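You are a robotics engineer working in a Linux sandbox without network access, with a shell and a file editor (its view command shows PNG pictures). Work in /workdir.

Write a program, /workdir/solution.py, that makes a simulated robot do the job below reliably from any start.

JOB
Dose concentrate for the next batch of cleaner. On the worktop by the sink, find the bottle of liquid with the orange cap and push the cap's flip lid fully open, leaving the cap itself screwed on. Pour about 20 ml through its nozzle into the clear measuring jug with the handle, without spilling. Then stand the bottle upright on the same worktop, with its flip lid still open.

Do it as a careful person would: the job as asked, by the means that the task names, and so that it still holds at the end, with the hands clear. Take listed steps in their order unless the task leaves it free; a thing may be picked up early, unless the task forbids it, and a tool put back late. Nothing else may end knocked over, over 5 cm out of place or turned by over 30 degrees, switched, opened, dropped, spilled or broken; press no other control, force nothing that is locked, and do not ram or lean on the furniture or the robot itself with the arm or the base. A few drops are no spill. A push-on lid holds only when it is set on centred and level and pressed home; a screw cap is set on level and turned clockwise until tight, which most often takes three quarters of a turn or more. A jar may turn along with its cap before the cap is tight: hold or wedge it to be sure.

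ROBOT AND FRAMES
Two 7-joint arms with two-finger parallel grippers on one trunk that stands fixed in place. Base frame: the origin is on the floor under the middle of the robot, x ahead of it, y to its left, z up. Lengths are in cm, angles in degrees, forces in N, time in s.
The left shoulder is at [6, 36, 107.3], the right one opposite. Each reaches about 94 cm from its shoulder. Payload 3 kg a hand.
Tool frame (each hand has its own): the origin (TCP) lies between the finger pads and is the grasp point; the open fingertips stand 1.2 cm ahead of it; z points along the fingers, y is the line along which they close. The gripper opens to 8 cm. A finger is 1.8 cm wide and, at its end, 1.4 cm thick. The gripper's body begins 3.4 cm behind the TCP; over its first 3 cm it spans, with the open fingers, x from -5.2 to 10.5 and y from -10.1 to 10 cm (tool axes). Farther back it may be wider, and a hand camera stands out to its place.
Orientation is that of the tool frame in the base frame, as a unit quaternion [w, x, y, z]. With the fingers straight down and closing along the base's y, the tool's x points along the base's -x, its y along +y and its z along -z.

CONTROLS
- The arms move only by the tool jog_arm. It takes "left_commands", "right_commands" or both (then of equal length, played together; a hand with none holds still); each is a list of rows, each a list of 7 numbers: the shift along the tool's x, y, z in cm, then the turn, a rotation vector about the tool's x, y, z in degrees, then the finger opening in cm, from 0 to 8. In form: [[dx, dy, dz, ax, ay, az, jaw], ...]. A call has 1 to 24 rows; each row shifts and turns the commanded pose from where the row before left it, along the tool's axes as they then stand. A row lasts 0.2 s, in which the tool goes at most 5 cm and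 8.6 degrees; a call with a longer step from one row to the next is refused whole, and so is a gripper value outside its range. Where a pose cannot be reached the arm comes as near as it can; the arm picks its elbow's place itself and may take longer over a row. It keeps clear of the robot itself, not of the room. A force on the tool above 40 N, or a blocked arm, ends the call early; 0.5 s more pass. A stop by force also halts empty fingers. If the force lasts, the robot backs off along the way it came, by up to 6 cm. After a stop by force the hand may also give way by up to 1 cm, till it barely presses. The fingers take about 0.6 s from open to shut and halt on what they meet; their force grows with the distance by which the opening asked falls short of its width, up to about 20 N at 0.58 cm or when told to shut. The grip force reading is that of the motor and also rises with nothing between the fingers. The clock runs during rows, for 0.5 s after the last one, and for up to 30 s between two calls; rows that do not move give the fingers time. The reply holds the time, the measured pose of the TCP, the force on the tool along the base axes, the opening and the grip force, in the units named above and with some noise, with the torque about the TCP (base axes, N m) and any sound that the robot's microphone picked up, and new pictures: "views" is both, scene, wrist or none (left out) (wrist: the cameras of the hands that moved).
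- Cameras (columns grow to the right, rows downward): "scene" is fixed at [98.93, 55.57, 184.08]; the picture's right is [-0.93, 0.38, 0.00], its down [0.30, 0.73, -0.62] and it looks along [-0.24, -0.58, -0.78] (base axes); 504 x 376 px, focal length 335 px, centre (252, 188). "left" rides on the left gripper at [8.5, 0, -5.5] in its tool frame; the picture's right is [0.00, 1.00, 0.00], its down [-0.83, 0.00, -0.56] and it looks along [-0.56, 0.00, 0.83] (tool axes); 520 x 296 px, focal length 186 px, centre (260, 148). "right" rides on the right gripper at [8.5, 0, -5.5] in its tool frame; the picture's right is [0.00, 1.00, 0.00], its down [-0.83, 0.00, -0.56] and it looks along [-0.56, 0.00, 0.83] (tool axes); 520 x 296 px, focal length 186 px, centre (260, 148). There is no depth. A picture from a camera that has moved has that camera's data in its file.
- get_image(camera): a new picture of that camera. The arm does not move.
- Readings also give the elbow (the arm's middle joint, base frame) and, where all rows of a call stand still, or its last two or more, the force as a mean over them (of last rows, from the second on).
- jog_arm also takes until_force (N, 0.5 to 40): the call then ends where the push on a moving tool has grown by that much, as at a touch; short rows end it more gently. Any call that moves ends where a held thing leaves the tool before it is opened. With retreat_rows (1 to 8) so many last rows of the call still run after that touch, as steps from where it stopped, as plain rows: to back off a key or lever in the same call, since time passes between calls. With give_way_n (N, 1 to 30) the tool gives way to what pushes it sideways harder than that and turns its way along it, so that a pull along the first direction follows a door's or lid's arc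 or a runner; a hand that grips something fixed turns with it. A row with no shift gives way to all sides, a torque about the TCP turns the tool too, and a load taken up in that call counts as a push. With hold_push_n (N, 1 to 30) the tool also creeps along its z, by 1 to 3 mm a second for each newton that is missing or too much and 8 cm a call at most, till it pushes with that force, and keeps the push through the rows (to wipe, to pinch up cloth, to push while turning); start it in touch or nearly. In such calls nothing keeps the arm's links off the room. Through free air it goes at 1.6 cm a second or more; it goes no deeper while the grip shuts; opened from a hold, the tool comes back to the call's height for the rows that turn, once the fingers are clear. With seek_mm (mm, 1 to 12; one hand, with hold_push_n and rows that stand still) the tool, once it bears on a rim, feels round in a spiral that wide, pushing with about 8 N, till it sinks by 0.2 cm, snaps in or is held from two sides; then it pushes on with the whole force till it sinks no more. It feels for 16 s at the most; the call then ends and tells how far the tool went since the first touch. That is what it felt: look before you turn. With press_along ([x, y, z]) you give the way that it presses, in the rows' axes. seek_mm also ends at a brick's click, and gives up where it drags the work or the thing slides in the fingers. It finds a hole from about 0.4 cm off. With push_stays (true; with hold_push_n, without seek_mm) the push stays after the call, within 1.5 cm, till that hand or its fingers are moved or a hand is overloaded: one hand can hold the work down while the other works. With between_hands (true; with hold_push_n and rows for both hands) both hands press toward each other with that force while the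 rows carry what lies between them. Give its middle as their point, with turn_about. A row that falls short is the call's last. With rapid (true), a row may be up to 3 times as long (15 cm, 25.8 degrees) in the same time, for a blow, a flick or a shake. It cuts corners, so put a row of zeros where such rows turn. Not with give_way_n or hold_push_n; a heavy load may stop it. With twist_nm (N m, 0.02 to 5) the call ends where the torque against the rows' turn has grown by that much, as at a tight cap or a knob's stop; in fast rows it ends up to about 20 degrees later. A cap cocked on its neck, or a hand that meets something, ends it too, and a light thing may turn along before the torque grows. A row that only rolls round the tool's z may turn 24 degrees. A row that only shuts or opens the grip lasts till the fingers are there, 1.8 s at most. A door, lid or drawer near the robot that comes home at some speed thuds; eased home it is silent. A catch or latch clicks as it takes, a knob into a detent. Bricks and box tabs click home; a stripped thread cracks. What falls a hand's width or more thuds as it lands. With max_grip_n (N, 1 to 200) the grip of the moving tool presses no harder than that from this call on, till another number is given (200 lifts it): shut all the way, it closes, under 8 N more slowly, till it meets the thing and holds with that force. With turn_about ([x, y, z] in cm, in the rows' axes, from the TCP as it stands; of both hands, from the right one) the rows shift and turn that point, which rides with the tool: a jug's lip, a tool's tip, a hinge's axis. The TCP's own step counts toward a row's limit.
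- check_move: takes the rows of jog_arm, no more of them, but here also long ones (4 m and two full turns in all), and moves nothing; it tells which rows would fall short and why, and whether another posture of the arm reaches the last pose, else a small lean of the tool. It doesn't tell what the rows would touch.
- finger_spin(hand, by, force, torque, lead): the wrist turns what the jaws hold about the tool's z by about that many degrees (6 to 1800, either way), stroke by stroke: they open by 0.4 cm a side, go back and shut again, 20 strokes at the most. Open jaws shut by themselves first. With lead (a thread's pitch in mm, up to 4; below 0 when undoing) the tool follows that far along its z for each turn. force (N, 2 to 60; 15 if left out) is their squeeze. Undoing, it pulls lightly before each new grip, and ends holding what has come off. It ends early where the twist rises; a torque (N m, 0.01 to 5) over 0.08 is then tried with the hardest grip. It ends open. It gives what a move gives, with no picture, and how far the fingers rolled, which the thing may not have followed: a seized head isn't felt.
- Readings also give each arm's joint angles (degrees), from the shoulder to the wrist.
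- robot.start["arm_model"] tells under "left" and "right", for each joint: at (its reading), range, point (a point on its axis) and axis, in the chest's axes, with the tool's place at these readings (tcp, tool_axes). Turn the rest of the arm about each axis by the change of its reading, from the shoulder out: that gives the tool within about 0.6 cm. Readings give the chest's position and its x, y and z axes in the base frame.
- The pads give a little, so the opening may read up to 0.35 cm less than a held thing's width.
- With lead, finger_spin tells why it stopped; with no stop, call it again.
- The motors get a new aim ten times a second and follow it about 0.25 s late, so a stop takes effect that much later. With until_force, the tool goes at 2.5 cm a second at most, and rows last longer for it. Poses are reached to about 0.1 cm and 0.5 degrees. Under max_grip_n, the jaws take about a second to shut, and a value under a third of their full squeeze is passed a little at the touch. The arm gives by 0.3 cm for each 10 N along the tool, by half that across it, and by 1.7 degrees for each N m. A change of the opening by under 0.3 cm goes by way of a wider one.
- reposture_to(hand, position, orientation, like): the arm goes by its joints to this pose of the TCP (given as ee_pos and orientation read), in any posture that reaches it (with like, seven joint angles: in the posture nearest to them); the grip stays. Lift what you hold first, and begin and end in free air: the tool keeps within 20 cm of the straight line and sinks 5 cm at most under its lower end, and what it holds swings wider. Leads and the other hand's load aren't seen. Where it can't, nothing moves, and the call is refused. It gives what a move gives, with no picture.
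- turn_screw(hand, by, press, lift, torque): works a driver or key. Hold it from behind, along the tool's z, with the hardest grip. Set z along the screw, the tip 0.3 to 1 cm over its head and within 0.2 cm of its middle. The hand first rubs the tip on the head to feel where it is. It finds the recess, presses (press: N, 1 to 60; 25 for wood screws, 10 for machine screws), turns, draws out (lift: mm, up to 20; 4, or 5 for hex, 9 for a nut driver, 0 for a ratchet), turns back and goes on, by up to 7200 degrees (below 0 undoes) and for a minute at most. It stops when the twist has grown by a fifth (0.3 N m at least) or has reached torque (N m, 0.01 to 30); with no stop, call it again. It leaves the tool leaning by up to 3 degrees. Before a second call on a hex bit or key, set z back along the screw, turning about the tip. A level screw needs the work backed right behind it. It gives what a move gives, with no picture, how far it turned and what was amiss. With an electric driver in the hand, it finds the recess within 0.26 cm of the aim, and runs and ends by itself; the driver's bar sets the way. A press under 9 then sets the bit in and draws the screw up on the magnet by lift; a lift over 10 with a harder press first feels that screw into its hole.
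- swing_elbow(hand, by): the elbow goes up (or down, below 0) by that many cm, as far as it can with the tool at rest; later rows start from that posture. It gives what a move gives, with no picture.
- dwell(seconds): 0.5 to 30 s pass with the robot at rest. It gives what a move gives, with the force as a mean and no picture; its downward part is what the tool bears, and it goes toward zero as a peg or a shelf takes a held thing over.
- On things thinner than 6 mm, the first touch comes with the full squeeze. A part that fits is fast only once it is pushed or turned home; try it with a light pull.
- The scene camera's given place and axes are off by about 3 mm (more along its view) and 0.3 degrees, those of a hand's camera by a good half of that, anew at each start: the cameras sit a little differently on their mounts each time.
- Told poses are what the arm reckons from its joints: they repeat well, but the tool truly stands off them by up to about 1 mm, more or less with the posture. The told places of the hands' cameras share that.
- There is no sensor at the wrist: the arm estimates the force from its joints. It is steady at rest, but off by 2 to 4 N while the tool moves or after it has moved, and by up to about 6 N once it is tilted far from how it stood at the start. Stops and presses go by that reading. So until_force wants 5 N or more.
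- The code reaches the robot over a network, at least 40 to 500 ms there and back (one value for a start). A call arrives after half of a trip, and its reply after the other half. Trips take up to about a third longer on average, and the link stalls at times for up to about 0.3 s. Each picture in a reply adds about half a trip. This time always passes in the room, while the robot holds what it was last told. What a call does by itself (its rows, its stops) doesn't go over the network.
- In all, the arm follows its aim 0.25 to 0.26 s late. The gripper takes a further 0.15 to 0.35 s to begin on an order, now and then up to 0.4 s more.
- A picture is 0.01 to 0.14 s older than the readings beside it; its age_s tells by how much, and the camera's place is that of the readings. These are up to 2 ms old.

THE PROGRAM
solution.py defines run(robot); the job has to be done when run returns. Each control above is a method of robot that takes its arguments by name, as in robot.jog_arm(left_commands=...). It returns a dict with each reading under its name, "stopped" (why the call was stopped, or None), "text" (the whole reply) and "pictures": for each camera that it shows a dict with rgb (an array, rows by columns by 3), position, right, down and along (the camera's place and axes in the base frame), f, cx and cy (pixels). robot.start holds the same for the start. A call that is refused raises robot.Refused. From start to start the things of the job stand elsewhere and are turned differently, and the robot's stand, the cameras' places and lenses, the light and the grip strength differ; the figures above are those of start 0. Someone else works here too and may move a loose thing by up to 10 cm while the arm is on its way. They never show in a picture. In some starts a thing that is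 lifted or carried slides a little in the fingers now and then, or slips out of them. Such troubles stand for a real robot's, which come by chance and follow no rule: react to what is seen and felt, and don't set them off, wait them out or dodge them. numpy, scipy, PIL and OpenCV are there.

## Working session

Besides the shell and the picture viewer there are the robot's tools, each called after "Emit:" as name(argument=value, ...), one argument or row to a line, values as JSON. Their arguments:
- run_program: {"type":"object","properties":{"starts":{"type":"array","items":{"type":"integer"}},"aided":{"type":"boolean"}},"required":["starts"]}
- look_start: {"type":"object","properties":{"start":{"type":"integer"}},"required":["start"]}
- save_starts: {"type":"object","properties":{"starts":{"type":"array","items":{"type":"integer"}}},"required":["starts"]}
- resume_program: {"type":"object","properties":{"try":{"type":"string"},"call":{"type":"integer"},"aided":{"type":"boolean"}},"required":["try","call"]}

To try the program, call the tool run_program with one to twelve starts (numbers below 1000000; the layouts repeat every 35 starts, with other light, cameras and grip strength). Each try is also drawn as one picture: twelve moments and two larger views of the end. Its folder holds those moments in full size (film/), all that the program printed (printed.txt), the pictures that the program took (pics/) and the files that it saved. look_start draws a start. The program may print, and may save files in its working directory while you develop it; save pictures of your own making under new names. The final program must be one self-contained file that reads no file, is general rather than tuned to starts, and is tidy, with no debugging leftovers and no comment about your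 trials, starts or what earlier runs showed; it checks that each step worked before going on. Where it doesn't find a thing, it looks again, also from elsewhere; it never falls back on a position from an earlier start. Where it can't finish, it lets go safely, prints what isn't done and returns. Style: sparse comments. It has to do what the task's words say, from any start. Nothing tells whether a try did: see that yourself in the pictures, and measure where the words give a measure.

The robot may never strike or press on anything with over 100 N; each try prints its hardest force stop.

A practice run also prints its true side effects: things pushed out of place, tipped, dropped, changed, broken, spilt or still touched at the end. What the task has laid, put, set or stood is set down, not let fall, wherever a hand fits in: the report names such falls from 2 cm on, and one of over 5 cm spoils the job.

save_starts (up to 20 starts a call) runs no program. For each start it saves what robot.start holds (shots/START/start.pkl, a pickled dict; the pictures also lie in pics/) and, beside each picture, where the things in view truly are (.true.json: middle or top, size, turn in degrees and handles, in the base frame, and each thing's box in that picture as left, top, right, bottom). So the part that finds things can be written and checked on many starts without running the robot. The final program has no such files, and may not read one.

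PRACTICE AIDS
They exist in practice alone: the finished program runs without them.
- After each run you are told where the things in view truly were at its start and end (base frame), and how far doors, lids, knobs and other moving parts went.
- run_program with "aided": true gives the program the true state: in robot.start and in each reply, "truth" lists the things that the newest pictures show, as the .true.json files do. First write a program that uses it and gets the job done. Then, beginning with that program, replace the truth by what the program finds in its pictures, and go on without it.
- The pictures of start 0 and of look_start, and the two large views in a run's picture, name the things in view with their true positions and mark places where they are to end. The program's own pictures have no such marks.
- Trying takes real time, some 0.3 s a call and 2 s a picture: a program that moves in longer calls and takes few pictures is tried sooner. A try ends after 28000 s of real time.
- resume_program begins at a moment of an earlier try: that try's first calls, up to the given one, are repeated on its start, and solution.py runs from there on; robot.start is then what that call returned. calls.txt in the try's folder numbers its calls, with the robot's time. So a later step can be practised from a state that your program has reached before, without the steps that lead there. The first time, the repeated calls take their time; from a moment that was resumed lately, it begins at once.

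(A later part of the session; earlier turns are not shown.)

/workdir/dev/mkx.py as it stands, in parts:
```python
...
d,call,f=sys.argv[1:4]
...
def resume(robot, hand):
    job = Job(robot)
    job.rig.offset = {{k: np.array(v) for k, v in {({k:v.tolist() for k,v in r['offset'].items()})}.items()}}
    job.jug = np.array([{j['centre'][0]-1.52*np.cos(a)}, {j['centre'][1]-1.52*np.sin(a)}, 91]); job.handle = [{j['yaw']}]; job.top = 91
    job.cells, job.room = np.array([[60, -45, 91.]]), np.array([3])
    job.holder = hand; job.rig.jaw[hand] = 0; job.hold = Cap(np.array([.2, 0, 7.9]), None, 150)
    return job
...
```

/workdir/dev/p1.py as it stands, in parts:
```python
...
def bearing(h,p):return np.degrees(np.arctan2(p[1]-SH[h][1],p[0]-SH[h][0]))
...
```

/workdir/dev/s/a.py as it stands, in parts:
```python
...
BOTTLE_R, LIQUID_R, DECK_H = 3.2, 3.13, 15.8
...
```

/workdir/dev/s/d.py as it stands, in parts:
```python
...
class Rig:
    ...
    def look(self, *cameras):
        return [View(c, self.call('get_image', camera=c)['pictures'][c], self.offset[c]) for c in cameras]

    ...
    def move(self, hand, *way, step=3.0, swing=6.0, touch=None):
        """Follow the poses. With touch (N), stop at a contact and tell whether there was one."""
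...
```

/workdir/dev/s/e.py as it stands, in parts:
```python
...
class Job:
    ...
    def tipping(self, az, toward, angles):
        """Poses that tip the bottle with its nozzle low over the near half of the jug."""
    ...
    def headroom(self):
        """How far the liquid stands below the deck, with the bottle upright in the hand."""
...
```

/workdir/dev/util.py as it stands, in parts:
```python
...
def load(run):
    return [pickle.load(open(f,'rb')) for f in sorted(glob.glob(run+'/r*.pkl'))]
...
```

```bash
cd /workdir/dev && cat d2.py v.py t11.py mkx.py x2.py ed.py t8.py; ls ../runs ../shots ..; nproc
```

```text
import pickle,glob,time,sys
from util import sheet,load,pose,crop
import numpy as np
np.set_printoptions(precision=2,suppress=True,linewidth=200)
NOTES=[]
def note(*a):NOTES.append(a)
for f in sorted(glob.glob('/workdir/dev/s/[a-y].py')):exec(compile(open(f).read(),f,'exec'))
def runs(*pats):
    return sorted([d for p in pats for d in glob.glob('/workdir/runs/'+p)],key=lambda s:int(s.split('start')[1]))
def truth(rs):
    T={}
    for r in rs:
        for t in r.get('truth') or []:T[t['name']]=t
    return T
def offsets(rs):
    o={h:mount_offset([View(h,r['pictures'][h]) for r in rs if h in r['pictures']]) for h in SIDE};o['scene']=np.zeros(3);return o
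from d2 import *
d=sys.argv[1];ims=[]
for a in sys.argv[2:]:
    r=pickle.load(open(f'/workdir/runs/{d}/r{int(a):03d}.pkl','rb'))
    for p in r['pictures'].values():ims.append(cv2.resize(p['rgb'],None,fx=1.5,fy=1.5,interpolation=cv2.INTER_CUBIC))
sheet(ims,2,'/workdir/pics/v.png')
from d2 import *
for d in sys.argv[1:]:
  T={}
  for f in sorted(glob.glob(f'../runs/{d}/r*.pkl')):
    r=pickle.load(open(f,'rb'));T.update(truth([r]))
    for c,p in r['pictures'].items():
        if 'orange cap' not in T:continue
        v=View(c,p,r['offset'][c]);t=T['orange cap'];deck=np.array(t['centre'])+.5*UP
        if np.linalg.norm(v.eye-deck)>16 or t['tilt']>2:continue
        NOTES.clear();t0=time.time();cap=fit_cap(v,deck+[.2,-.2,.1]);t0=time.time()-t0
        x=NOTES[0][1]
        if cap:fit_level(v,cap.deck)
        print(f[-7:-4],'w',r[c+'_width'],x[:3]-deck,'rel',round(wrap(t['yaw']-90-azimuth(deck-v.eye))),'tab err',round(wrap(x[3]-t['yaw']+90)),'lid',round(x[4]),np.array(NOTES[0][2:]),NOTES[1][1:] if len(NOTES)>1 else None,round(t0,1))
import sys,pickle,glob,numpy as np
d,call,f=sys.argv[1:4]
rs=[x for x in sorted(glob.glob(f'/workdir/runs/{d}/r*.pkl')) if int(x[-7:-4])<=int(call)]
T={}
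for x in rs:
    r=pickle.load(open(x,'rb'))
    for t in r['truth']:T[t['name']]=t
j=T['measuring jug'];a=np.radians(j['yaw'])
s=''.join(open(x).read() for x in sorted(glob.glob('/workdir/dev/s/[a-z].py')))
s+=f'''
def resume(robot, hand):
    job = Job(robot)
    job.rig.offset = {{k: np.array(v) for k, v in {({k:v.tolist() for k,v in r['offset'].items()})}.items()}}
    job.jug = np.array([{j['centre'][0]-1.52*np.cos(a)}, {j['centre'][1]-1.52*np.sin(a)}, 91]); job.handle = [{j['yaw']}]; job.top = 91
    job.cells, job.room = np.array([[60, -45, 91.]]), np.array([3])
    job.holder = hand; job.rig.jaw[hand] = 0; job.hold = Cap(np.array([.2, 0, 7.9]), None, 150)
    return job
'''+open(f).read()
open('/workdir/solution.py','w').write(s)
def run(robot):
    hand = 'left'
    job = resume(robot, hand); rig = job.rig
    b = bearing(hand, job.jug)
    way = job.tipping(b - 40, b - 90, np.arange(0, 141, 5))
    def measure(name):
        rig.move(hand, *way[-2::-1])
        print(name, round((job.headroom() - 6.94) * np.pi * LIQUID_R ** 2, 2), job.hold.deck)
    def squeeze(n, k=8):
        r = rig.call('jog_arm', left_commands=[[0] * 7] * k, max_grip_n=n)
        print('  ', n, r['left_width'], r['left_grip_force'], r['time_s'], end=';')
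    measure('start')
    for n in (10, 12, 15, 18, 25):
        rig.move(hand, *way[1:])
        squeeze(n); squeeze(200)
        measure(n)
    rig.move(hand, *way[1:])
    squeeze(12, 24); squeeze(200, 1); rig.look(hand, hand); squeeze(200, 24)
    measure('12 slow')
def sub(f,*pairs):
    s=open('/workdir/dev/s/'+f).read()
    for a,b in zip(pairs[::2],pairs[1::2]):
        assert s.count(a)==1,(s.count(a),a)
        s=s.replace(a,b)
    open('/workdir/dev/s/'+f,'w').write(s)
from d2 import *
ims=[]
for d in runs('009*','010*'):
    rs=load(d);T=truth(rs);o=offsets(rs);NOTES.clear();t=time.time()
    V=[View(c,p,o[c]) for r in rs for c,p in r['pictures'].items()]
    c=find_bottle(V);ct=np.array(T['orange cap']['centre']);ct[2]=106.8
    cells,room=bare_worktop(V,c-DECK_H*UP)
    a=np.array([80,0,cells[0,2]])
    J=find_vessel(V,JUG,a,30);j=T['measuring jug'];Jt=np.array(j['centre'])-1.52*heading(j['yaw'])
    H=handle_directions(V,J)
    print(d[-7:],c-ct,round(NOTES[0][2],2),'z',cells[0,2].round(2),(J-Jt)[:2],np.array(NOTES[1][2:]),wrap(H-j['yaw']),round(NOTES[2][2],2),round(time.time()-t,1))
    m,b=bare_worktop.dbg
    ims.append(np.dstack([np.clip(m*400,0,255)]*2+[b*200])[::-1,::-1])
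sheet(ims,5,'../pics/m4.png')
..:
__pycache__
dev
pics
runs
shots
solution.py
start0
summ.py

../runs:
002_start0
003_start0
004_start0
005_start0
006_start0
007_start0
008_start11
008_start16
009_start11
009_start16
010_start0
010_start1
010_start12
010_start13
010_start2
010_start3
010_start4
010_start5
010_start6
010_start7
010_start8
010_start9
011_start5
012_start5
013_start5
013_start9
014_start9
015_start9

../shots:
0
1
10
11
12
13
14
15
16
17
18
19
2
3
4
5
6
7
8
9
2
```

```bash
cd /workdir/runs && cut -c1-200 013_start9/log.txt | head -230
```

```text
  > 1 5.4 repo r [ 57. -30. 132.] q [   8  -31   -1  132   -3   32 -176] el 139 F [3.0, 3.5, -0.7] w 8.0
   T lid -0.0
   T measuring jug [88.4, 18.3, 98.2] yaw -180.0 tilt 0
   T orange cap [83.3, -11.9, 106.3] tab -168.0 tilt 0
  > 3 11.1 repo l [ 57.  30. 132.] q [   8  -31   -1  131   -4   32 -175] el 139 F [1.7, -2.0, 1.2] w 8.0
  > 5 12.5 jog_ r [ 57. -30. 132.] q [   8  -31    0  131   -4   32 -176] el 139 F [2.4, 4.3, -0.6] w 8.0
  > 6 15.5 jog_ r [ 73.9 -13.  125.1] q [  14    7    6   99   -6   32 -172] el 138 F [5.5, 1.4, -0.8] w 8.0
   T steel pot [99.2, -10.0, 96.5] yaw 0.0 tilt 0
  > 8 18.4 jog_ r [ 56.  -10.  127.9] q [  18  -22    9  130   -2   25 -173] el 140 F [5.2, 2.0, -0.2] w 8.0
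  > 10 21.0 jog_ r [ 57. -30. 132.] q [   9  -31   -2  132   -4   32 -175] el 139 F [4.3, 3.6, -0.3] w 8.0
  > 12 22.3 jog_ l [ 57.  30. 132.] q [   9  -31   -2  131   -4   32 -176] el 139 F [0.3, -0.1, 0.2] w 8.0
  > 13 24.5 jog_ l [ 74.1  13.  125.1] q [  14    8    5   99   -6   32 -172] el 138 F [-0.6, 2.4, 0.5] w 8.0
  > 15 27.4 jog_ l [ 56.1   9.9 128. ] q [  19  -21    8  129   -4   25 -171] el 140 F [-0.6, -0.5, 0.7] w 8.0
  > 17 30.6 jog_ l [ 57.  30. 132.] q [   8  -31   -1  131   -4   32 -176] el 139 F [-0.4, -0.1, 0.3] w 8.0
bottle [ 83.33 -12.   106.97] 1.11
vessel [90.12 18.32 90.87] 0.6 0.25
vessel [ 99.12 -10.08  90.87] 1.03 0.41
handle 177.0 0.32
  > 20 37.3 jog_ r [ 57.1 -30.  132. ] q [   9  -31   -2  131   -5   32 -175] el 139 F [4.0, 2.3, -0.2] w 8.0
  > 21 43.8 repo r [ 56. -22. 124.] q [-106   49  128  140   83   13   58] el 132 F [9.0, 6.0, -1.4] w 8.0
take 57.24 5.92
  > 22 46.3 jog_ r [ 79.5 -18.1 117.6] q [-50  48  77  98  76  24  54] el 127 F [7.7, 5.9, -2.5] w 8.0
  > 23 48.3 jog_ r [ 79.5 -17.9 100.7] q [-47  65  71  99  78  26  33] el 118 F [9.1, 6.4, -1.1] w 8.0
cap [ 83.3  -11.85 106.7  189.69   0.49] 2.48 0.13
  > 25 50.4 jog_ r [ 80.8 -15.8 100.4] q [-43  66  71  95  79  24  33] el 118 F [8.1, 2.8, -1.0] w 8.0
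cap [ 83.28 -11.95 106.72 193.98  -0.19] 7.43 0.15
  > 27 52.8 jog_ r [ 83.2 -12.   98.8] q [-34  69  68  86  77  23  35] el 116 F [7.2, 3.7, -1.8] w 8.0
cap [ 83.29 -11.91 106.72 181.88   0.23] 20.6 0.19
  > 29 55.3 jog_ r [ 83.2 -12.   98.9] q [-34  69  68  86  77  23  34] el 116 F [7.1, 5.0, -2.5] w 6.16
spot [ 67.33  -0.   106.67] (np.float64(41.115212803404944), np.float64(6.834206053614537)) left
carry 1.5 5.23
  > 30 57.9 jog_ r [ 83.3 -12.  100.3] q [-35  68  68  86  77  23  36] el 117 F [8.2, 4.7, -6.3] w 6.16
   T orange cap [83.3, -11.8, 107.7] tab -168.0 tilt 0
   T orange cap [83.3, -11.9, 107.7] tab -168.0 tilt 0
cap [  0.13  -0.03   7.82 111.44  -0.04] 9.76 0.19
  > 32 62.1 jog_ r [ 67.3  -0.1 100.4] q [-39  64  75 109  79  24  30] el 119 F [8.4, 4.6, -4.7] w 6.16
   T orange cap [67.3, 0.0, 107.8] tab -150.0 tilt 0
  > 33 63.1 jog_ r [ 67.2  -0.2 100.1] q [-39  64  75 109  79  25  30] el 119 F [6.9, 5.0, -4.0] w 6.16
   T orange cap [67.3, -0.1, 107.5] tab -150.0 tilt 0
   T orange cap [67.3, -0.1, 107.6] tab -150.0 tilt 0
cap [  0.12  -0.03   7.83 124.82   0.18] 18.47 0.18
  > 35 66.3 jog_ r [67.3  0.  98.9] q [-38  65  74 108  78  25  29] el 118 F [7.7, 5.7, -0.1] w 6.16
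   T orange cap [67.3, 0.1, 106.3] tab -150.0 tilt 0
  > 36 67.5 jog_ r [67.3  0.  98.8] q [-38  66  74 108  78  25  29] el 118 F [7.6, 5.7, 0.0] w 8.0
   T orange cap [67.3, 0.2, 106.3] tab -150.0 tilt 0
  > 37 69.7 jog_ r [67.3 -0.  98.8] q [-39  73  79 106 117  15 -12] el 115 F [8.8, 5.2, -3.7] w 8.0
cap [ 67.29   0.12 106.72 210.59   0.14] 17.79 0.2
  > 39 71.9 jog_ r [ 67.2  -0.  100.4] q [-40  71  80 107 119  15 -13] el 116 F [9.9, 6.2, -3.6] w 8.0
  > 40 74.0 jog_ r [ 67.2   0.  100.4] q [-40  71  80 107 119  15 -13] el 116 F [10.1, 5.8, -3.4] w 6.32
  > 41 75.4 jog_ r [ 67.2   0.  100.4] q [-40  71  80 107 119  15 -13] el 116 F [10.2, 6.0, -3.2] w 8.0
  > 42 79.5 jog_ r [ 67.4   0.  100.5] q [-31  63  64  95  48  55  58] el 118 F [7.8, 4.9, -1.5] w 8.0
cap [ 67.34   0.14 106.76 209.96  -0.06] 47.01 0.1
  > 44 81.2 jog_ r [ 67.4  -0.  100.5] q [-32  63  64  95  48  54  58] el 118 F [7.9, 5.0, -1.3] w 8.0
  > 45 83.1 jog_ r [ 67.4  -0.  100.5] q [-32  63  64  95  48  54  58] el 118 F [8.9, 6.2, -1.2] w 6.22
  > 46 87.3 jog_ r [ 67.2  -0.1 100.4] q [-40  75  83 106 118  12 -15] el 114 F [7.7, 4.5, -2.5] w 6.22
   T orange cap [67.3, 0.1, 106.3] tab 170.0 tilt 0
cap [ 67.27   0.05 106.72 169.69   0.12] 46.04 0.13
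  > 48 89.1 jog_ r [ 67.2  -0.1 100.4] q [-40  75  83 106 118  12 -15] el 114 F [7.5, 5.1, -2.3] w 8.0
   T orange cap [67.3, 0.0, 106.3] tab 170.0 tilt 0
  > 49 91.5 jog_ r [ 67.3  -0.1 100.4] q [-39  67  75 108  67  26  39] el 118 F [7.2, 7.9, -2.5] w 8.0
cap [ 67.32   0.02 106.72 169.09  -0.11] 55.84 0.12
  > 51 93.2 jog_ r [ 67.3  -0.1 100.4] q [-39  67  75 108  67  26  39] el 118 F [7.3, 7.6, -2.3] w 8.0
  > 52 95.2 jog_ r [ 67.3  -0.1 100.4] q [-39  67  75 108  67  26  38] el 118 F [7.1, 7.3, -2.0] w 6.32
  > 53 97.6 jog_ r [ 67.3  -0.1 100.4] q [-40  77  84 105 117  10 -16] el 113 F [7.7, 6.7, -0.8] w 6.32
   T orange cap [67.4, 0.0, 106.3] tab 151.0 tilt 0
cap [ 67.35  -0.03 106.72 149.92  -0.11] 48.58 0.14
  > 55 99.5 jog_ r [ 67.3  -0.1 100.4] q [-40  77  84 105 117  10 -16] el 114 F [7.1, 6.0, -0.6] w 8.0
  > 56 103.5 jog_ r [ 67.2  -0.1 100.5] q [-33  64  66  97  48  51  57] el 118 F [7.1, 4.9, -3.4] w 8.0
cap [ 67.36  -0.04 106.76 149.59  -0.5 ] 17.08 0.12
  > 58 105.1 jog_ r [ 67.4  -0.2 100.4] q [-33  64  66  97  48  51  57] el 118 F [7.1, 5.7, -2.9] w 8.0
  > 59 107.0 jog_ r [ 67.4  -0.2 100.4] q [-33  64  66  97  48  51  57] el 118 F [7.6, 5.9, -2.8] w 6.28
  > 60 108.7 jog_ l [ 57.   30.1 132. ] q [   8  -31   -2  131   -4   32 -176] el 139 F [-1.1, -2.0, 0.6] w 8.0
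  > 61 110.3 jog_ l [ 57.   30.1 132. ] q [   8  -31   -1  131   -4   32 -176] el 139 F [0.1, -0.5, 2.4] w 0.0
cap [ 67.36  -0.03 106.77 149.65  -0.36] 20.79 0.12
  > 63 114.8 jog_ l [ 60.1   4.2 114.3] q [  24   -2    7  121    1   31 -181] el 139 F [-0.6, -1.0, 1.0] w 0.0
  > 64 117.7 jog_ l [ 64.2   1.8 106.7] q [  24   11    7  116   -3   23 -178] el 137 F [0.0, -0.4, 0.7] w 0.0
  > 65 121.3 jog_ l [ 65.3   1.2 106.8] q [  24   13    7  114   -3   24 -178] el 136 F [-3.4, 2.6, 1.1] w 0.0
   T orange cap [67.5, -0.1, 106.3] tab 151.0 tilt 0
touch 1.03 [-3.4, 2.6, 1.1]
  > 66 124.6 jog_ l [ 65.4   1.  107.9] q [  24   12    7  113   -3   25 -178] el 136 F [0.8, -1.8, -0.7] w 0.0
   T lid 19.8
   T orange cap [67.4, -0.1, 106.3] tab 151.0 tilt 0
  > 67 128.0 jog_ l [ 68.6  -0.7 109. ] q [  24   18    7  103   -4   30 -178] el 135 F [-0.2, 1.4, 1.8] w 0.0
   T lid 132.6
  > 68 130.3 jog_ l [ 69.2  -1.2 108.7] q [  24   19    7  101   -5   30 -177] el 134 F [-2.7, 0.6, 3.5] w 0.0
   T lid 150.0
   T orange cap [67.5, -0.1, 106.3] tab 151.0 tilt 0
end [-2.7, 0.6, 3.5] [24.1, 19.1, 6.9, 101.3, -4.7, 29.7, -176.7]
  > 69 132.9 jog_ l [ 60.2   4.2 114.3] q [  22   -2    9  121    0   31 -181] el 139 F [0.5, -1.4, 0.1] w 0.0
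   T orange cap [67.4, -0.1, 106.3] tab 151.0 tilt 0
cap [ 67.39  -0.14 106.79 151.15 149.89] 1296.84 0.35
  > 71 135.7 jog_ l [ 60.2   4.2 114.3] q [  22   -2    9  121    0   31 -181] el 139 F [1.6, -3.0, -1.0] w 7.98
  > 72 138.1 jog_ l [ 56.9  30.1 132. ] q [   8  -31   -1  132   -4   33 -175] el 139 F [0.3, -1.6, -0.1] w 7.98
  > 73 139.4 jog_ r [ 67.4  -0.2 100.4] q [-33  64  66  97  48  51  57] el 118 F [6.3, 6.2, -2.8] w 7.98
  > 74 143.4 jog_ r [ 67.4  -0.2 100.4] q [-40  76  83 105 118  11 -16] el 114 F [6.5, 6.0, -2.1] w 7.98
cap [ 67.39  -0.11 106.76 151.82 150.87] 1107.24 0.29
  > 76 145.0 jog_ r [ 67.4  -0.2 100.5] q [-40  76  83 106 118  10 -15] el 114 F [7.2, 5.9, -2.5] w 7.98
  > 77 146.9 jog_ r [ 67.2  -0.2 100.5] q [-40  76  83 106 118  11 -15] el 114 F [7.5, 6.1, -1.6] w 6.34
   T orange cap [67.4, 0.0, 106.3] tab 151.0 tilt 0
  > 78 150.9 jog_ r [ 67.5  -0.3 100.6] q [-32  64  65  96  47  54  58] el 118 F [7.4, 4.2, 0.5] w 6.34
   T orange cap [67.4, -0.1, 106.3] tab -169.0 tilt 0
cap [ 67.41  -0.12 106.78 190.97 149.99] 1071.65 0.3
  > 80 153.0 jog_ r [ 67.5  -0.2 100.4] q [-32  64  65  96  47  54  58] el 118 F [7.5, 4.5, -2.3] w 8.0
   T orange cap [67.5, -0.1, 106.3] tab -169.0 tilt 0
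  > 81 157.0 jog_ r [ 67.4  -0.3 100.5] q [-41  78  85 105 119   8 -19] el 113 F [7.0, 5.1, -1.5] w 8.0
cap [ 67.4   -0.13 106.78 191.74 150.97] 745.39 0.32
  > 83 158.7 jog_ r [ 67.2  -0.2 100.5] q [-41  78  85 105 119   8 -19] el 113 F [7.0, 5.2, -0.9] w 8.0
  > 84 160.5 jog_ r [ 67.3  -0.2 100.5] q [-41  79  85 105 118   9 -18] el 113 F [8.5, 4.6, 1.7] w 6.22
   T orange cap [67.4, 0.0, 106.3] tab -169.0 tilt 0
  > 85 164.6 jog_ r [ 67.2  -0.2 100.5] q [-33  64  65  96  47  53  58] el 118 F [7.4, 5.8, 1.6] w 6.22
   T orange cap [67.2, 0.0, 106.3] tab -129.0 tilt 0
cap [ 67.17  -0.02 106.79 231.88 150.39] 730.14 0.3
  > 87 167.1 jog_ r [ 67.2  -0.2 100.5] q [-33  64  65  96  47  53  58] el 118 F [5.6, 4.5, -2.2] w 8.0
  > 88 169.1 jog_ r [ 68.1  -5.1 100.4] q [-37  63  64  96  46  58  59] el 119 F [6.4, 5.5, -0.8] w 8.0
cap [ 67.24  -0.12 106.79 232.05 149.86] 379.27 0.22
  > 90 171.7 jog_ r [ 68.2  -5.1 117.5] q [-42  50  73  95  50  61  72] el 126 F [7.9, 4.7, -0.4] w 8.0
  > 91 174.2 jog_ r [ 56. -22. 124.] q [-107   48  129  140   84   14   58] el 132 F [8.0, 6.8, -1.6] w 8.0
  > 92 175.1 jog_ l [ 57.1  30.  132. ] q [   9  -31   -2  131   -4   33 -176] el 139 F [-1.3, -3.6, -0.7] w 7.98
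  > 93 181.6 repo l [ 55.9  22.  124. ] q [-106   49  129  140   83   13   59] el 132 F [1.0, -2.0, 0.2] w 7.98
take -70.53 6.93
  > 94 183.7 jog_ l [ 64.9   6.7 117.5] q [-60  43  92 118  87  27  44] el 131 F [-0.7, 1.4, -1.9] w 7.98
  > 95 185.7 jog_ l [ 64.9   6.5 100.6] q [-49  56  75 119  91  30  21] el 123 F [-1.8, 0.3, -0.4] w 7.98
cap [ 67.09   0.02 106.7  231.19 149.92] 152.62 0.18
  > 97 187.8 jog_ l [ 65.6   4.5 100.3] q [-45  57  74 116  91  28  22] el 123 F [-1.6, 4.2, -2.5] w 7.98
cap [ 67.11   0.   106.72 231.29 150.31] 309.03 0.19
  > 99 190.2 jog_ l [67.1  0.2 98.8] q [-37  62  72 109  93  26  18] el 120 F [-1.0, 1.0, 0.5] w 7.98
cap [ 67.16  -0.08 106.67 231.08 150.17] 1123.06 0.25
  > 101 192.8 jog_ l [67.   0.2 98.8] q [-37  62  72 109  94  25  17] el 120 F [0.8, 1.0, 0.2] w 6.32
   T orange cap [67.1, 0.0, 106.3] tab -128.0 tilt 0
  > 102 194.4 jog_ l [ 67.    0.1 100.3] q [-38  60  73 109  94  25  18] el 121 F [0.6, 1.7, -6.8] w 6.32
   T orange cap [67.1, -0.1, 107.8] tab -128.0 tilt 0
   T orange cap [67.1, -0.1, 107.8] tab -128.0 tilt 0
cap [  0.25  -0.02   7.91 302.25 149.61] 1021.08 0.21
  > 104 197.8 jog_ l [ 67.1   0.1 117.4] q [-44  45  86 108  90  21  41] el 129 F [-1.3, 2.3, -5.8] w 6.32
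   T orange cap [67.1, -0.1, 124.8] tab -128.0 tilt 0
cap [  0.25  -0.02   7.91 302.11 149.71] 1040.68 0.27
check every row is in reach
check every row is in reach
check every row is in reach
check left hand would fall short: row 11, 12 (row 11: the arm is stretched; short by 1.4 cm and 9.0 degrees; another posture of the arm reaches the last pose)
  > 110 204.2 jog_ l [ 90.5  21.4 118.2] q [-30  53  58  70  66  29  68] el 123 F [0.9, 2.3, -2.4] w 6.32
   T orange cap [90.7, 21.2, 125.7] tab -110.0 tilt 0
   T orange cap [90.7, 21.3, 125.7] tab -110.0 tilt 0
cap [  0.25  -0.02   7.91 302.11 149.48] 1048.94 0.25
cap [ 90.62  21.23 126.09 250.04 149.03] 1038.33 0.26
surface [ 90.64  21.3  119.15] 0.1
headroom [-0.02 -0.07  6.94]
  > 113 211.3 jog_ l [ 92.2  29.1 108.8] q [-11  44  22  73  25  19  66] el 125 F [0.2, -1.3, -4.1] w 6.32
   T orange cap [90.9, 22.1, 111.2] tab -105.0 tilt 70
cap [  0.26  -0.01   7.91 302.44 149.19] 1040.57 0.23
  > 115 215.6 jog_ l [ 91.6  26.4 114. ] q [ 38  47 -47  76 -24  11  95] el 125 F [1.8, -0.4, -3.6] w 6.32
   T orange cap [90.8, 21.9, 108.2] tab -96.0 tilt 140
   T orange cap [90.9, 21.9, 108.1] tab -96.0 tilt 140
q [38.3, 47.1, -47.2, 76.2, -23.8, 11.1, 94.7]
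  > 119 223.3 jog_ l [ 91.2  24.2 117.4] q [-26  48  49  68  51  30  71] el 124 F [1.4, 1.3, -5.9] w 6.32
   T orange cap [90.8, 21.5, 124.4] tab -109.0 tilt 20
  > 120 224.8 jog_ l [ 90.6  21.5 118.1] q [-30  54  60  70  65  28  67] el 123 F [0.2, 2.6, -5.0] w 6.32
   T orange cap [90.7, 21.3, 125.6] tab -110.0 tilt 0
   T orange cap [90.7, 21.2, 125.6] tab -110.0 tilt 0
cap [  0.25  -0.02   7.91 302.09 149.52] 1054.69 0.23
cap [ 90.58  21.16 126.01 250.23 149.16] 1033.32 0.24
surface [ 90.6   21.23 119.05] 0.09
headroom [-0.03 -0.07  6.95]
POURED 140 0.5 0.33
  > 123 232.0 jog_ l [ 92.2  29.  108.8] q [-12  44  23  73  24  20  66] el 125 F [0.0, -1.0, -1.4] w 6.32
   T orange cap [91.0, 22.1, 111.3] tab -105.0 tilt 70
   T orange cap [90.9, 22.1, 111.3] tab -105.0 tilt 70
cap [  0.26  -0.     7.9  302.43 149.22] 1049.6 0.24
  > 125 236.3 jog_ l [ 91.6  26.4 113.9] q [ 39  47 -48  76 -24  11  96] el 125 F [-0.5, -0.4, -3.1] w 6.32
   T orange cap [90.9, 21.8, 108.0] tab -95.0 tilt 140
   T orange cap [90.9, 21.9, 108.1] tab -95.0 tilt 140
q [38.7, 47.4, -47.8, 76.3, -24.2, 11.1, 95.8]
  > 129 263.6 jog_ l [ 91.1  24.2 117.4] q [-26  49  49  68  50  30  72] el 124 F [-0.7, 2.5, -4.4] w 6.32
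   T orange cap [90.7, 21.5, 124.3] tab -110.0 tilt 20
  > 130 265.1 jog_ l [ 90.5  21.4 118.1] q [-30  54  60  70  64  29  68] el 123 F [1.1, 0.3, -3.4] w 6.32
   T orange cap [90.6, 21.2, 125.6] tab -110.0 tilt 0
cap [  0.26  -0.01   7.91 302.06 149.6 ] 1052.71 0.24
cap [ 90.55  21.17 125.96 249.84 149.61] 1053.24 0.24
surface [ 90.54  21.22 118.99] 0.1
headroom [ 0.01 -0.05  6.97]
POURED 140 20 0.97
  > 133 272.2 jog_ l [ 92.2  29.1 108.8] q [-12  44  23  73  24  19  66] el 125 F [-0.1, -0.3, -3.7] w 6.32
   T orange cap [90.9, 22.1, 111.3] tab -105.0 tilt 70
   T orange cap [90.9, 22.1, 111.3] tab -105.0 tilt 70
cap [  0.26  -0.     7.9  302.38 149.26] 1056.53 0.23
  > 135 275.8 jog_ l [ 92.1  28.3 111.7] q [ 24  42 -27  77 -10  11  86] el 126 F [2.6, -0.9, -2.3] w 6.32
   T orange cap [90.9, 22.1, 107.8] tab -98.0 tilt 121
   T orange cap [90.9, 22.1, 107.8] tab -98.0 tilt 120
q [24.0, 42.3, -26.7, 76.5, -10.4, 10.9, 85.6]
  > 139 303.1 jog_ l [ 90.6  21.5 118.2] q [-30  54  59  70  65  29  68] el 123 F [0.6, 3.4, -3.0] w 6.32
   T orange cap [90.7, 21.3, 125.6] tab -110.0 tilt 0
   T orange cap [90.7, 21.2, 125.7] tab -110.0 tilt 0
cap [  0.26  -0.01   7.91 302.1  149.59] 1050.67 0.24
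cap [ 90.65  21.18 126.05 249.99 149.29] 1037.05 0.26
surface [ 90.66  21.24 119.06] 0.1
headroom [-0.01 -0.06  6.99]
POURED 120 20 1.37
  > 142 310.4 jog_ l [ 67.2   0.1 117.4] q [-44  47  87 108  89  20  41] el 128 F [1.1, 1.8, -4.5] w 6.32
   T orange cap [67.3, -0.2, 124.9] tab -128.0 tilt 0
  > 143 313.0 jog_ l [ 67.1  -0.  100. ] q [-38  62  74 109  94  24  18] el 120 F [-0.2, 2.1, -0.3] w 6.32
   T orange cap [67.2, -0.2, 107.4] tab -128.0 tilt 0
cap [  0.26  -0.02   7.91 302.2  149.75] 1031.82 0.26
   # stopped in row 9 (left hand): the force on the tool changed by as much as was asked; the commanded pose now lies on the row's line, as far along as the tool got
  > 145 316.7 jog_ l [67.1  0.2 98.8] q [-38  63  73 109  92  25  18] el 120 F [0.7, 0.7, 0.7] w 6.32
   T orange cap [67.2, 0.0, 106.3] tab -129.0 tilt 0
  > 146 318.1 jog_ l [67.1  0.2 98.8] q [-38  63  73 109  92  25  18] el 120 F [0.7, 0.9, 1.0] w 8.0
  > 147 319.8 jog_ l [65.4  4.8 98.8] q [-46  60  74 116  91  28  19] el 121 F [-2.1, -0.2, -2.8] w 8.0
cap [ 67.06   0.02 106.69 231.63 149.78] 311.7 0.17
  > 149 322.5 jog_ l [ 65.4   5.1 115.7] q [-55  45  89 116  88  25  41] el 129 F [0.7, 0.6, -3.1] w 8.0
  > 150 324.5 jog_ l [ 56.1  22.  124. ] q [-104   51  128  140   82   11   58] el 131 F [-0.6, -1.5, -0.3] w 8.0
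```

```bash
cd /workdir/dev && ls ../runs/013_start9 | tr '\n' ' '; python v.py 013_start9 19 24 28 112 114 117 118 7; cat ../runs/015_start9/printed.txt; cat ../runs/014_start9/printed.txt
```

```text
calls.txt film film.png log.txt pics printed.txt r002.pkl r004.pkl r007.pkl r009.pkl r011.pkl r014.pkl r016.pkl r018.pkl r019.pkl r024.pkl r026.pkl r028.pkl r031.pkl r034.pkl r038.pkl r043.pkl r047.pkl r050.pkl r054.pkl r057.pkl r062.pkl r070.pkl r075.pkl r079.pkl r082.pkl r086.pkl r089.pkl r096.pkl r098.pkl r100.pkl r103.pkl r105.pkl r112.pkl r114.pkl r117.pkl r118.pkl r122.pkl r124.pkl r127.pkl r128.pkl r132.pkl r134.pkl r137.pkl r138.pkl r141.pkl r144.pkl r148.pkl solution.py start 3.31 [ 0.26 -0.01  7.91]
   10 6.36 10.5 277.2;   200 6.32 41.5 279.5;10 15.69 [ 0.26 -0.01  7.91]
   12 6.36 14.3 300.1;   200 6.32 41.4 302.5;12 27.77 [ 0.26 -0.01  7.9 ]
   15 6.34 14.3 322.4;   200 6.32 40.8 324.8;15 38.8 [ 0.27 -0.01  7.9 ]
   18 6.34 18.1 345.1;   200 6.32 42.4 347.4;18 49.15 [ 0.27 -0.01  7.9 ]
   25 6.32 26.3 367.4;   200 6.32 41.9 369.8;25 56.69 [ 0.27 -0.01  7.9 ]
   12 6.34 14.1 393.2;   200 6.32 41.2 394.7;   200 6.3 41.7 401.1;Traceback (most recent call last):
  File "<frozen runpy>", line 203, in _run_module_as_main
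  File "<frozen runpy>", line 88, in _run_code
  File "solution.py", line 849, in run
    measure('12 slow')
    ~~~~~~~^^^^^^^^^^^
  File "solution.py", line 838, in measure
    print(name, round((job.headroom() - 6.94) * np.pi * LIQUID_R ** 2, 2), job.hold.deck)
                       ~~~~~~~~~~~~~~~^~~~~~
TypeError: unsupported operand type(s) for -: 'NoneType' and 'float'
start 1.04 [ 0.26 -0.01  7.91]
90 s 2.05 [ 0.27 -0.01  7.91]
   8 6.36 10.4 387.4
   200 6.32 41.5 389.7
   8 6.36 10.3 392.5
   200 6.32 41.2 394.9
   8 6.36 10.6 397.3
   200 6.32 41.1 399.7
3 squeezes 41.44 [ 0.27 -0.01  7.91]
5 tips 36.12 [ 0.28 -0.01  7.9 ]
```

View /workdir/pics/v.png

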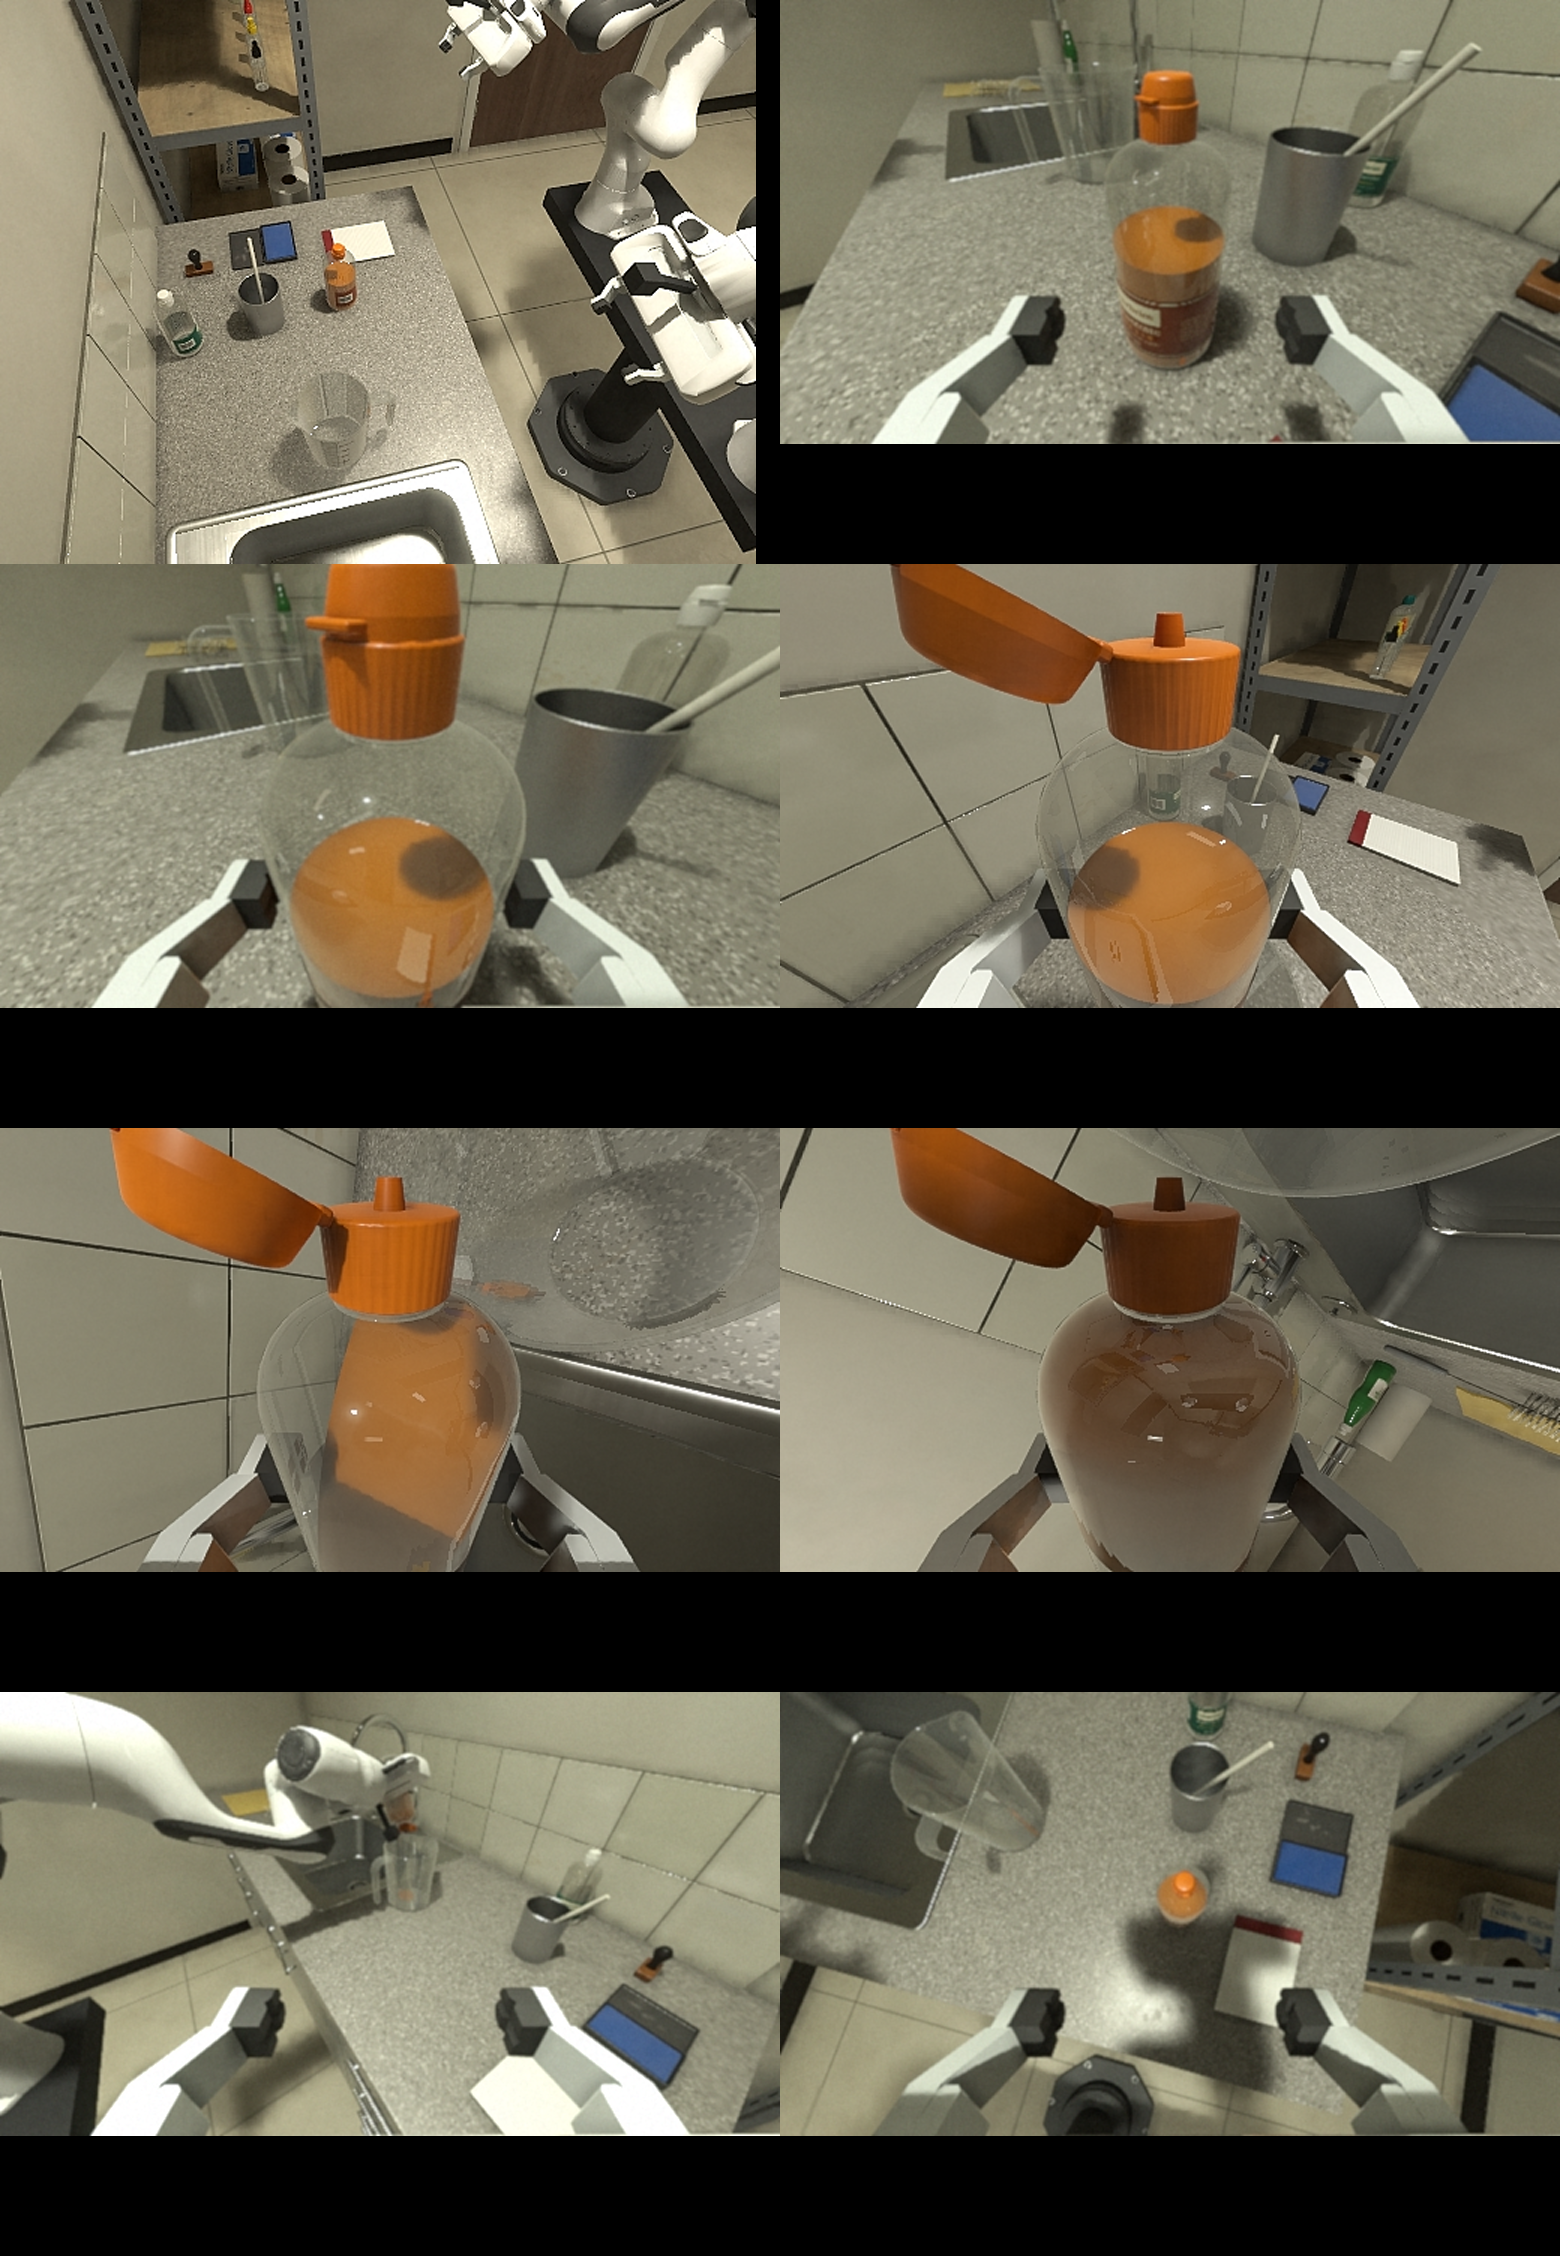

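```bash
cd /workdir/dev && cat kin.py p1.py k3.py; cat > x3.py <<'E'
def run(robot):
    hand = 'left'
    job = resume(robot, hand); rig = job.rig
    b = bearing(hand, job.jug)
    way = job.tipping(b - 40, b - 90, np.arange(0, 141, 5))
    def measure(name):
        rig.move(hand, *way[-2::-1])
        print(name, round((job.headroom() - 7.01) * np.pi * LIQUID_R ** 2, 2), job.hold.deck)
    def squeeze(n, k=8):
        r = rig.call('jog_arm', left_commands=[[0] * 7] * k, max_grip_n=n)
        print('  ', n, r['left_width'], r['left_grip_force'], end=';')
    def weigh():
        r = rig.call('dwell', seconds=15)
        print(' F', r['left_ft_force'], end=';')
    measure('start')
    for ns in ((10, 10), (29,), (33,), (37,)):
        rig.move(hand, *way[1:])
        weigh()
        for n in ns:
            squeeze(n); squeeze(200)
            weigh()
        rig.look('scene', 'left', 'right')
        measure(ns)
E
python mkx.py 013_start9 126 x3.py; python -c "
import pickle
r=pickle.load(open('/workdir/runs/013_start9/r019.pkl','rb'))
for t in r['truth']:print(t)"
```

```text
from base import *
from scipy.optimize import least_squares
S=pickle.load(open('/workdir/shots/0/start.pkl','rb'))
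def fk(h,q):
    m=S['arm_model'][h]
    R=np.eye(3);t=np.zeros(3);pts=[];axs=[]
    for i in range(7):
        p=np.array(m['point'][i]);a=unit(m['axis'][i])
        pts.append(R@p+t);axs.append(R@a)
        Q=turn(a,q[i]-m['at'][i])
        t=t+R@(p-Q@p);R=R@Q
    o=np.array([0,0,107.3])
    return R@np.array(m['tcp'])+t+o,R@np.array(m['tool_axes']).T,np.array(pts)+o,np.array(axs)
def ik(h,p,R,q0,elz=None):
    rg=np.array(S['arm_model'][h]['range'])
    def f(q):
        P,Q,pts,_=fk(h,q)
        r=[*(P-p),*(Rot.from_matrix(Q@R.T).as_rotvec()*30),*((q-q0)*0.001)]
        if elz is not None:r.append((pts[3][2]-elz)*0.05)
        return r
    r=least_squares(f,np.clip(q0,rg[:,0]+1,rg[:,1]-1),bounds=(rg[:,0],rg[:,1]))
    return r.x,np.linalg.norm(r.fun[:6])
if __name__=='__main__':
    np.set_printoptions(precision=1,suppress=True,linewidth=200)
    print(fk('right',[68.4, 80.8, -107.5, 81.7, 83.2, 108.5, 46.1])[:2])
    for B in ([70,-14.5,100.5],[89.3,-17.4,100.5],[80,-5,100.5],[62,-5,104]):
        for a in (0,20,40,60,80,100):
            R=frame(heading(a),UP)
            q,e=ik('right',np.array(B),R,np.array([-30,70,80,80,0,30,80.]),116)
            _,_,pts,ax=fk('right',q)
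            print(B,a,q,round(e,2),'elbow',pts[3],'wrist',pts[5],'ax6',ax[5])
from base import *
L=pickle.load(open('lay.pkl','rb'))
SH={'left':np.array([6,36,107.3]),'right':np.array([6,-36,107.3])}
SG={'left':-1,'right':1}
HAND=np.array([(0,s*y,z,r) for s in(-1,1) for y,z,r in((4.7,.5,.9),(5.1,-1,1.1),(5.5,-2.5,1.1),(8,-5.7,3),(8,-8,3),(3,-6.4,3))]+[(-3.8,0,-6.2,2.2),(9.1,0,-6.6,2.4)]+[(0,0,z,5.5) for z in(-13,-17,-21,-25)])
def bearing(h,p):return np.degrees(np.arctan2(p[1]-SH[h][1],p[0]-SH[h][0]))
def gap(P,r,O):
    d=np.linalg.norm(P[...,None,:2]-O[:,:2],axis=-1)-O[:,2]
    e=np.maximum(P[...,None,2]-O[:,4],O[:,3]-P[...,None,2])
    return ((np.hypot(np.maximum(d,0),np.maximum(e,0))+np.minimum(np.maximum(d,e),0)).min(-1)-r).min(-1)
def obst(T):
    j=T['measuring jug'];u=heading(j['yaw'])[:2];J=np.array(j['centre'][:2])-1.52*u
    B=np.array(T['concentrate bottle']['centre'])
    P=np.array(T['steel pot']['centre'][:2]) if 'steel pot' in T else B[:2]+[10,0]
    return J,np.array([(*J,5.85,0,105.5),(*(J-5.9*u),1.3,0,105.5),(*(J+7.2*u),1.3,0,105),(*(J+9*u),1.3,0,105),(*P,3.8,0,102),(*P,5,102.5,105),(*P,7,105,109)])
def side(B,a,O,back=0.3):
    R=frame(heading(a),UP)
    return gap(np.array([B[0],B[1],100.5])-back*heading(a)+HAND[:,:3]@R.T,HAND[:,3],O)
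for s,T in L.items():
    J,O=obst(T);B=np.array(T['concentrate bottle']['centre']);W=np.array(T['right sink unit worktop'].get('centre') or T['right sink unit worktop']['top'])
    b=bearing('right',B)
    d={h:np.linalg.norm(J-SH[h][:2]) for h in SH}
    print(s,'b',round(b),'gap',[round(min(side(B,b+k,O,x) for x in(.3,3,6,9)),1) for k in(20,30,40,50,60,70)],'dR %.0f dL %.0f'%(d['right'],d['left']),end=' ')
    for h in ('right','left'):
        best=None
        for x in np.arange(W[0]-29.8+5.5,82,1):
            for y in np.arange(-24,12,1.):
                e=np.maximum(np.abs(np.array([x,y])-W[:2]-[-13.8,-16.8])-[7.4,5.25],0)
                if np.hypot(*e)<5:continue
                S=np.array([x,y]);bb=bearing(h,S)
                g=min(side(S,bb+SG[h]*k,O) for k in(30,40,50,60,70))
                g=min(g,gap(np.array([[x,y,102]]),3.2,O))
                c=max(np.linalg.norm(S-SH[k][:2]) for k in SH)-5*min(g,3)
                if best is None or c<best[0]:best=(c,x,y,g)
        print(h,np.round(best,1),end=' ')
    print()
from kin import *
np.set_printoptions(precision=0,suppress=True,linewidth=200)
for x,y,z,az,dn in((72,15,124,20,42),(72,15,124,18,48),(56,16,128,22,42),(56,16,128,22,48),(58,30,130,20,45),(60,30,130,20,50),(58,30,134,20,45),(55,16,134,22,40),(62,5,108,35,60),(60,12,115,35,60),(66,26,134,20,45)):
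    q,e=ik('right',np.array([x,-y,z]),pitched(az,dn),np.array([10,-10,10,110,0,30,-170.]))
    print(x,y,z,az,dn,q,round(e,2),fk('right',q)[2][3])
{'name': 'flip lid of the concentrate bottle', 'centre': [83.3, -11.9, 107.3], 'handles': [[82.0, -12.2, 107.0]], 'moves': 'turns', 'axis': [-0.2, 0.98, 0.0], 'pivot': [84.6, -11.6, 106.8], 'now': -0.0, 'shut_open': [0.0, 150.0]}
{'name': 'concentrate bottle', 'centre': [83.3, -11.9, 98.8], 'size': [6.4, 6.4, 15.6], 'yaw': -78.0, 'tilt': 0, 'foot_top_z': [91.0, 106.5]}
{'name': 'measuring jug', 'centre': [88.4, 18.3, 98.2], 'size': [17.3, 12.0, 14.5], 'yaw': -180.0, 'tilt': 0, 'foot_top_z': [91.0, 105.5], 'handles': [[80.4, 18.2, 99.0]]}
{'name': 'right sink unit worktop', 'top': [90.8, -9.2, 91.0], 'size': [64.7, 59.6], 'yaw': -90.0}
{'name': 'orange cap', 'centre': [83.3, -11.9, 106.3], 'size': [2.6, 2.6, 2.0], 'yaw': -78.0, 'tilt': 0, 'foot_top_z': [105.3, 107.3]}
```

Emit:
resume_program(
  try="013_start9",
  call=126,
  aided=true,
)

```text
start 9: the program crashed; ended at 454 s after 46 calls; force stops 0; side effects: concentrate bottle is still touched; picture: runs/016_start9/film.png
truly, at the start (base frame, cm): flip lid of the concentrate bottle middle [83.3, -11.9, 107.3], turned to -0.0 degrees (shut 0.0, open 150.0); concentrate bottle middle [83.3, -11.9, 98.8], turned -78.0 degrees; measuring jug middle [88.4, 18.3, 98.2], turned -180.0 degrees; right sink unit worktop top [90.8, -9.2, 91.0], turned -90.0 degrees
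truly, at the end (base frame, cm): flip lid of the concentrate bottle middle [91.5, 23.7, 126.6], turned to 150.0 degrees (shut 0.0, open 150.0); concentrate bottle middle [90.6, 21.2, 118.3], turned -20.0 degrees; measuring jug middle [88.4, 18.3, 98.2], turned -180.0 degrees; right sink unit worktop top [90.8, -9.2, 91.0], turned -90.0 degrees; orange cap middle [90.6, 21.2, 125.8], turned -20.0 degrees; tap spout middle [107.0, 53.0, 118.2], turned to 0.0 degrees (shut 0.0, open 60.0); batch pad middle [77.0, -26.0, 91.4], turned -90.0 degrees; stirring paddle middle [99.2, -12.0, 100.1], turned 0.0 degrees; steel pot middle [99.2, -10.0, 96.5], turned 0.0 degrees; flip lid of the empty stock bottle middle [115.2, -8.0, 107.3], turned to -0.0 degrees (shut 0.0, open 150.0); white cap middle [115.2, -8.0, 106.3], turned -70.0 degrees; empty stock bottle middle [115.2, -8.0, 98.8], turned -70.0 degrees
truly, parts that move: flip lid of the concentrate bottle turns from 0 (shut) to 150 (open) degrees: -0 at the start, -0 to 150 on the way, 150 at the end; tap spout turns from 0 (shut) to 60 (open) degrees: 0 at the start, 0 to 0 on the way, 0 at the end; tap lever turns from 0 (shut) to 40 (open) degrees: 0 at the start, 0 to 0 on the way, 0 at the end; flip lid of the empty stock bottle turns from 0 (shut) to 150 (open) degrees: -0 at the start, -0 to -0 on the way, -0 at the end
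start 1.16 [ 0.26 -0.01  7.91]
 F [-1.1, 0.4, -2.7];   10 6.36 9.2;   200 6.32 41.3; F [0.4, -1.8, -1.4];   10 6.36 10.1;   200 6.32 41.1; F [0.5, -0.6, -1.5];(10, 10) 57.66 [ 0.26 -0.01  7.91]
 F [1.9, -1.4, -3.3];   29 6.32 26.8;   200 6.32 41.7; F [-1.2, -2.1, -0.8];(29,) 73.54 [ 0.27 -0.01  7.9 ]
 F [0.4, 0.6, -1.9];   33 6.3 42.3;   200 6.3 41.8; F [0.6, 1.1, -1.4];Traceback (most recent call last):
  File "<frozen runpy>", line 203, in _run_module_as_main
  File "<frozen runpy>", line 88, in _run_code
  File "solution.py", line 853, in run
    measure(ns)
    ~~~~~~~^^^^
  File "solution.py", line 838, in measure
    print(name, round((job.headroom() - 7.01) * np.pi * LIQUID_R ** 2, 2), job.hold.deck)
                       ~~~~~~~~~~~~~~~^~~~~~
TypeError: unsupported operand type(s) for -: 'NoneType' and 'float'
```

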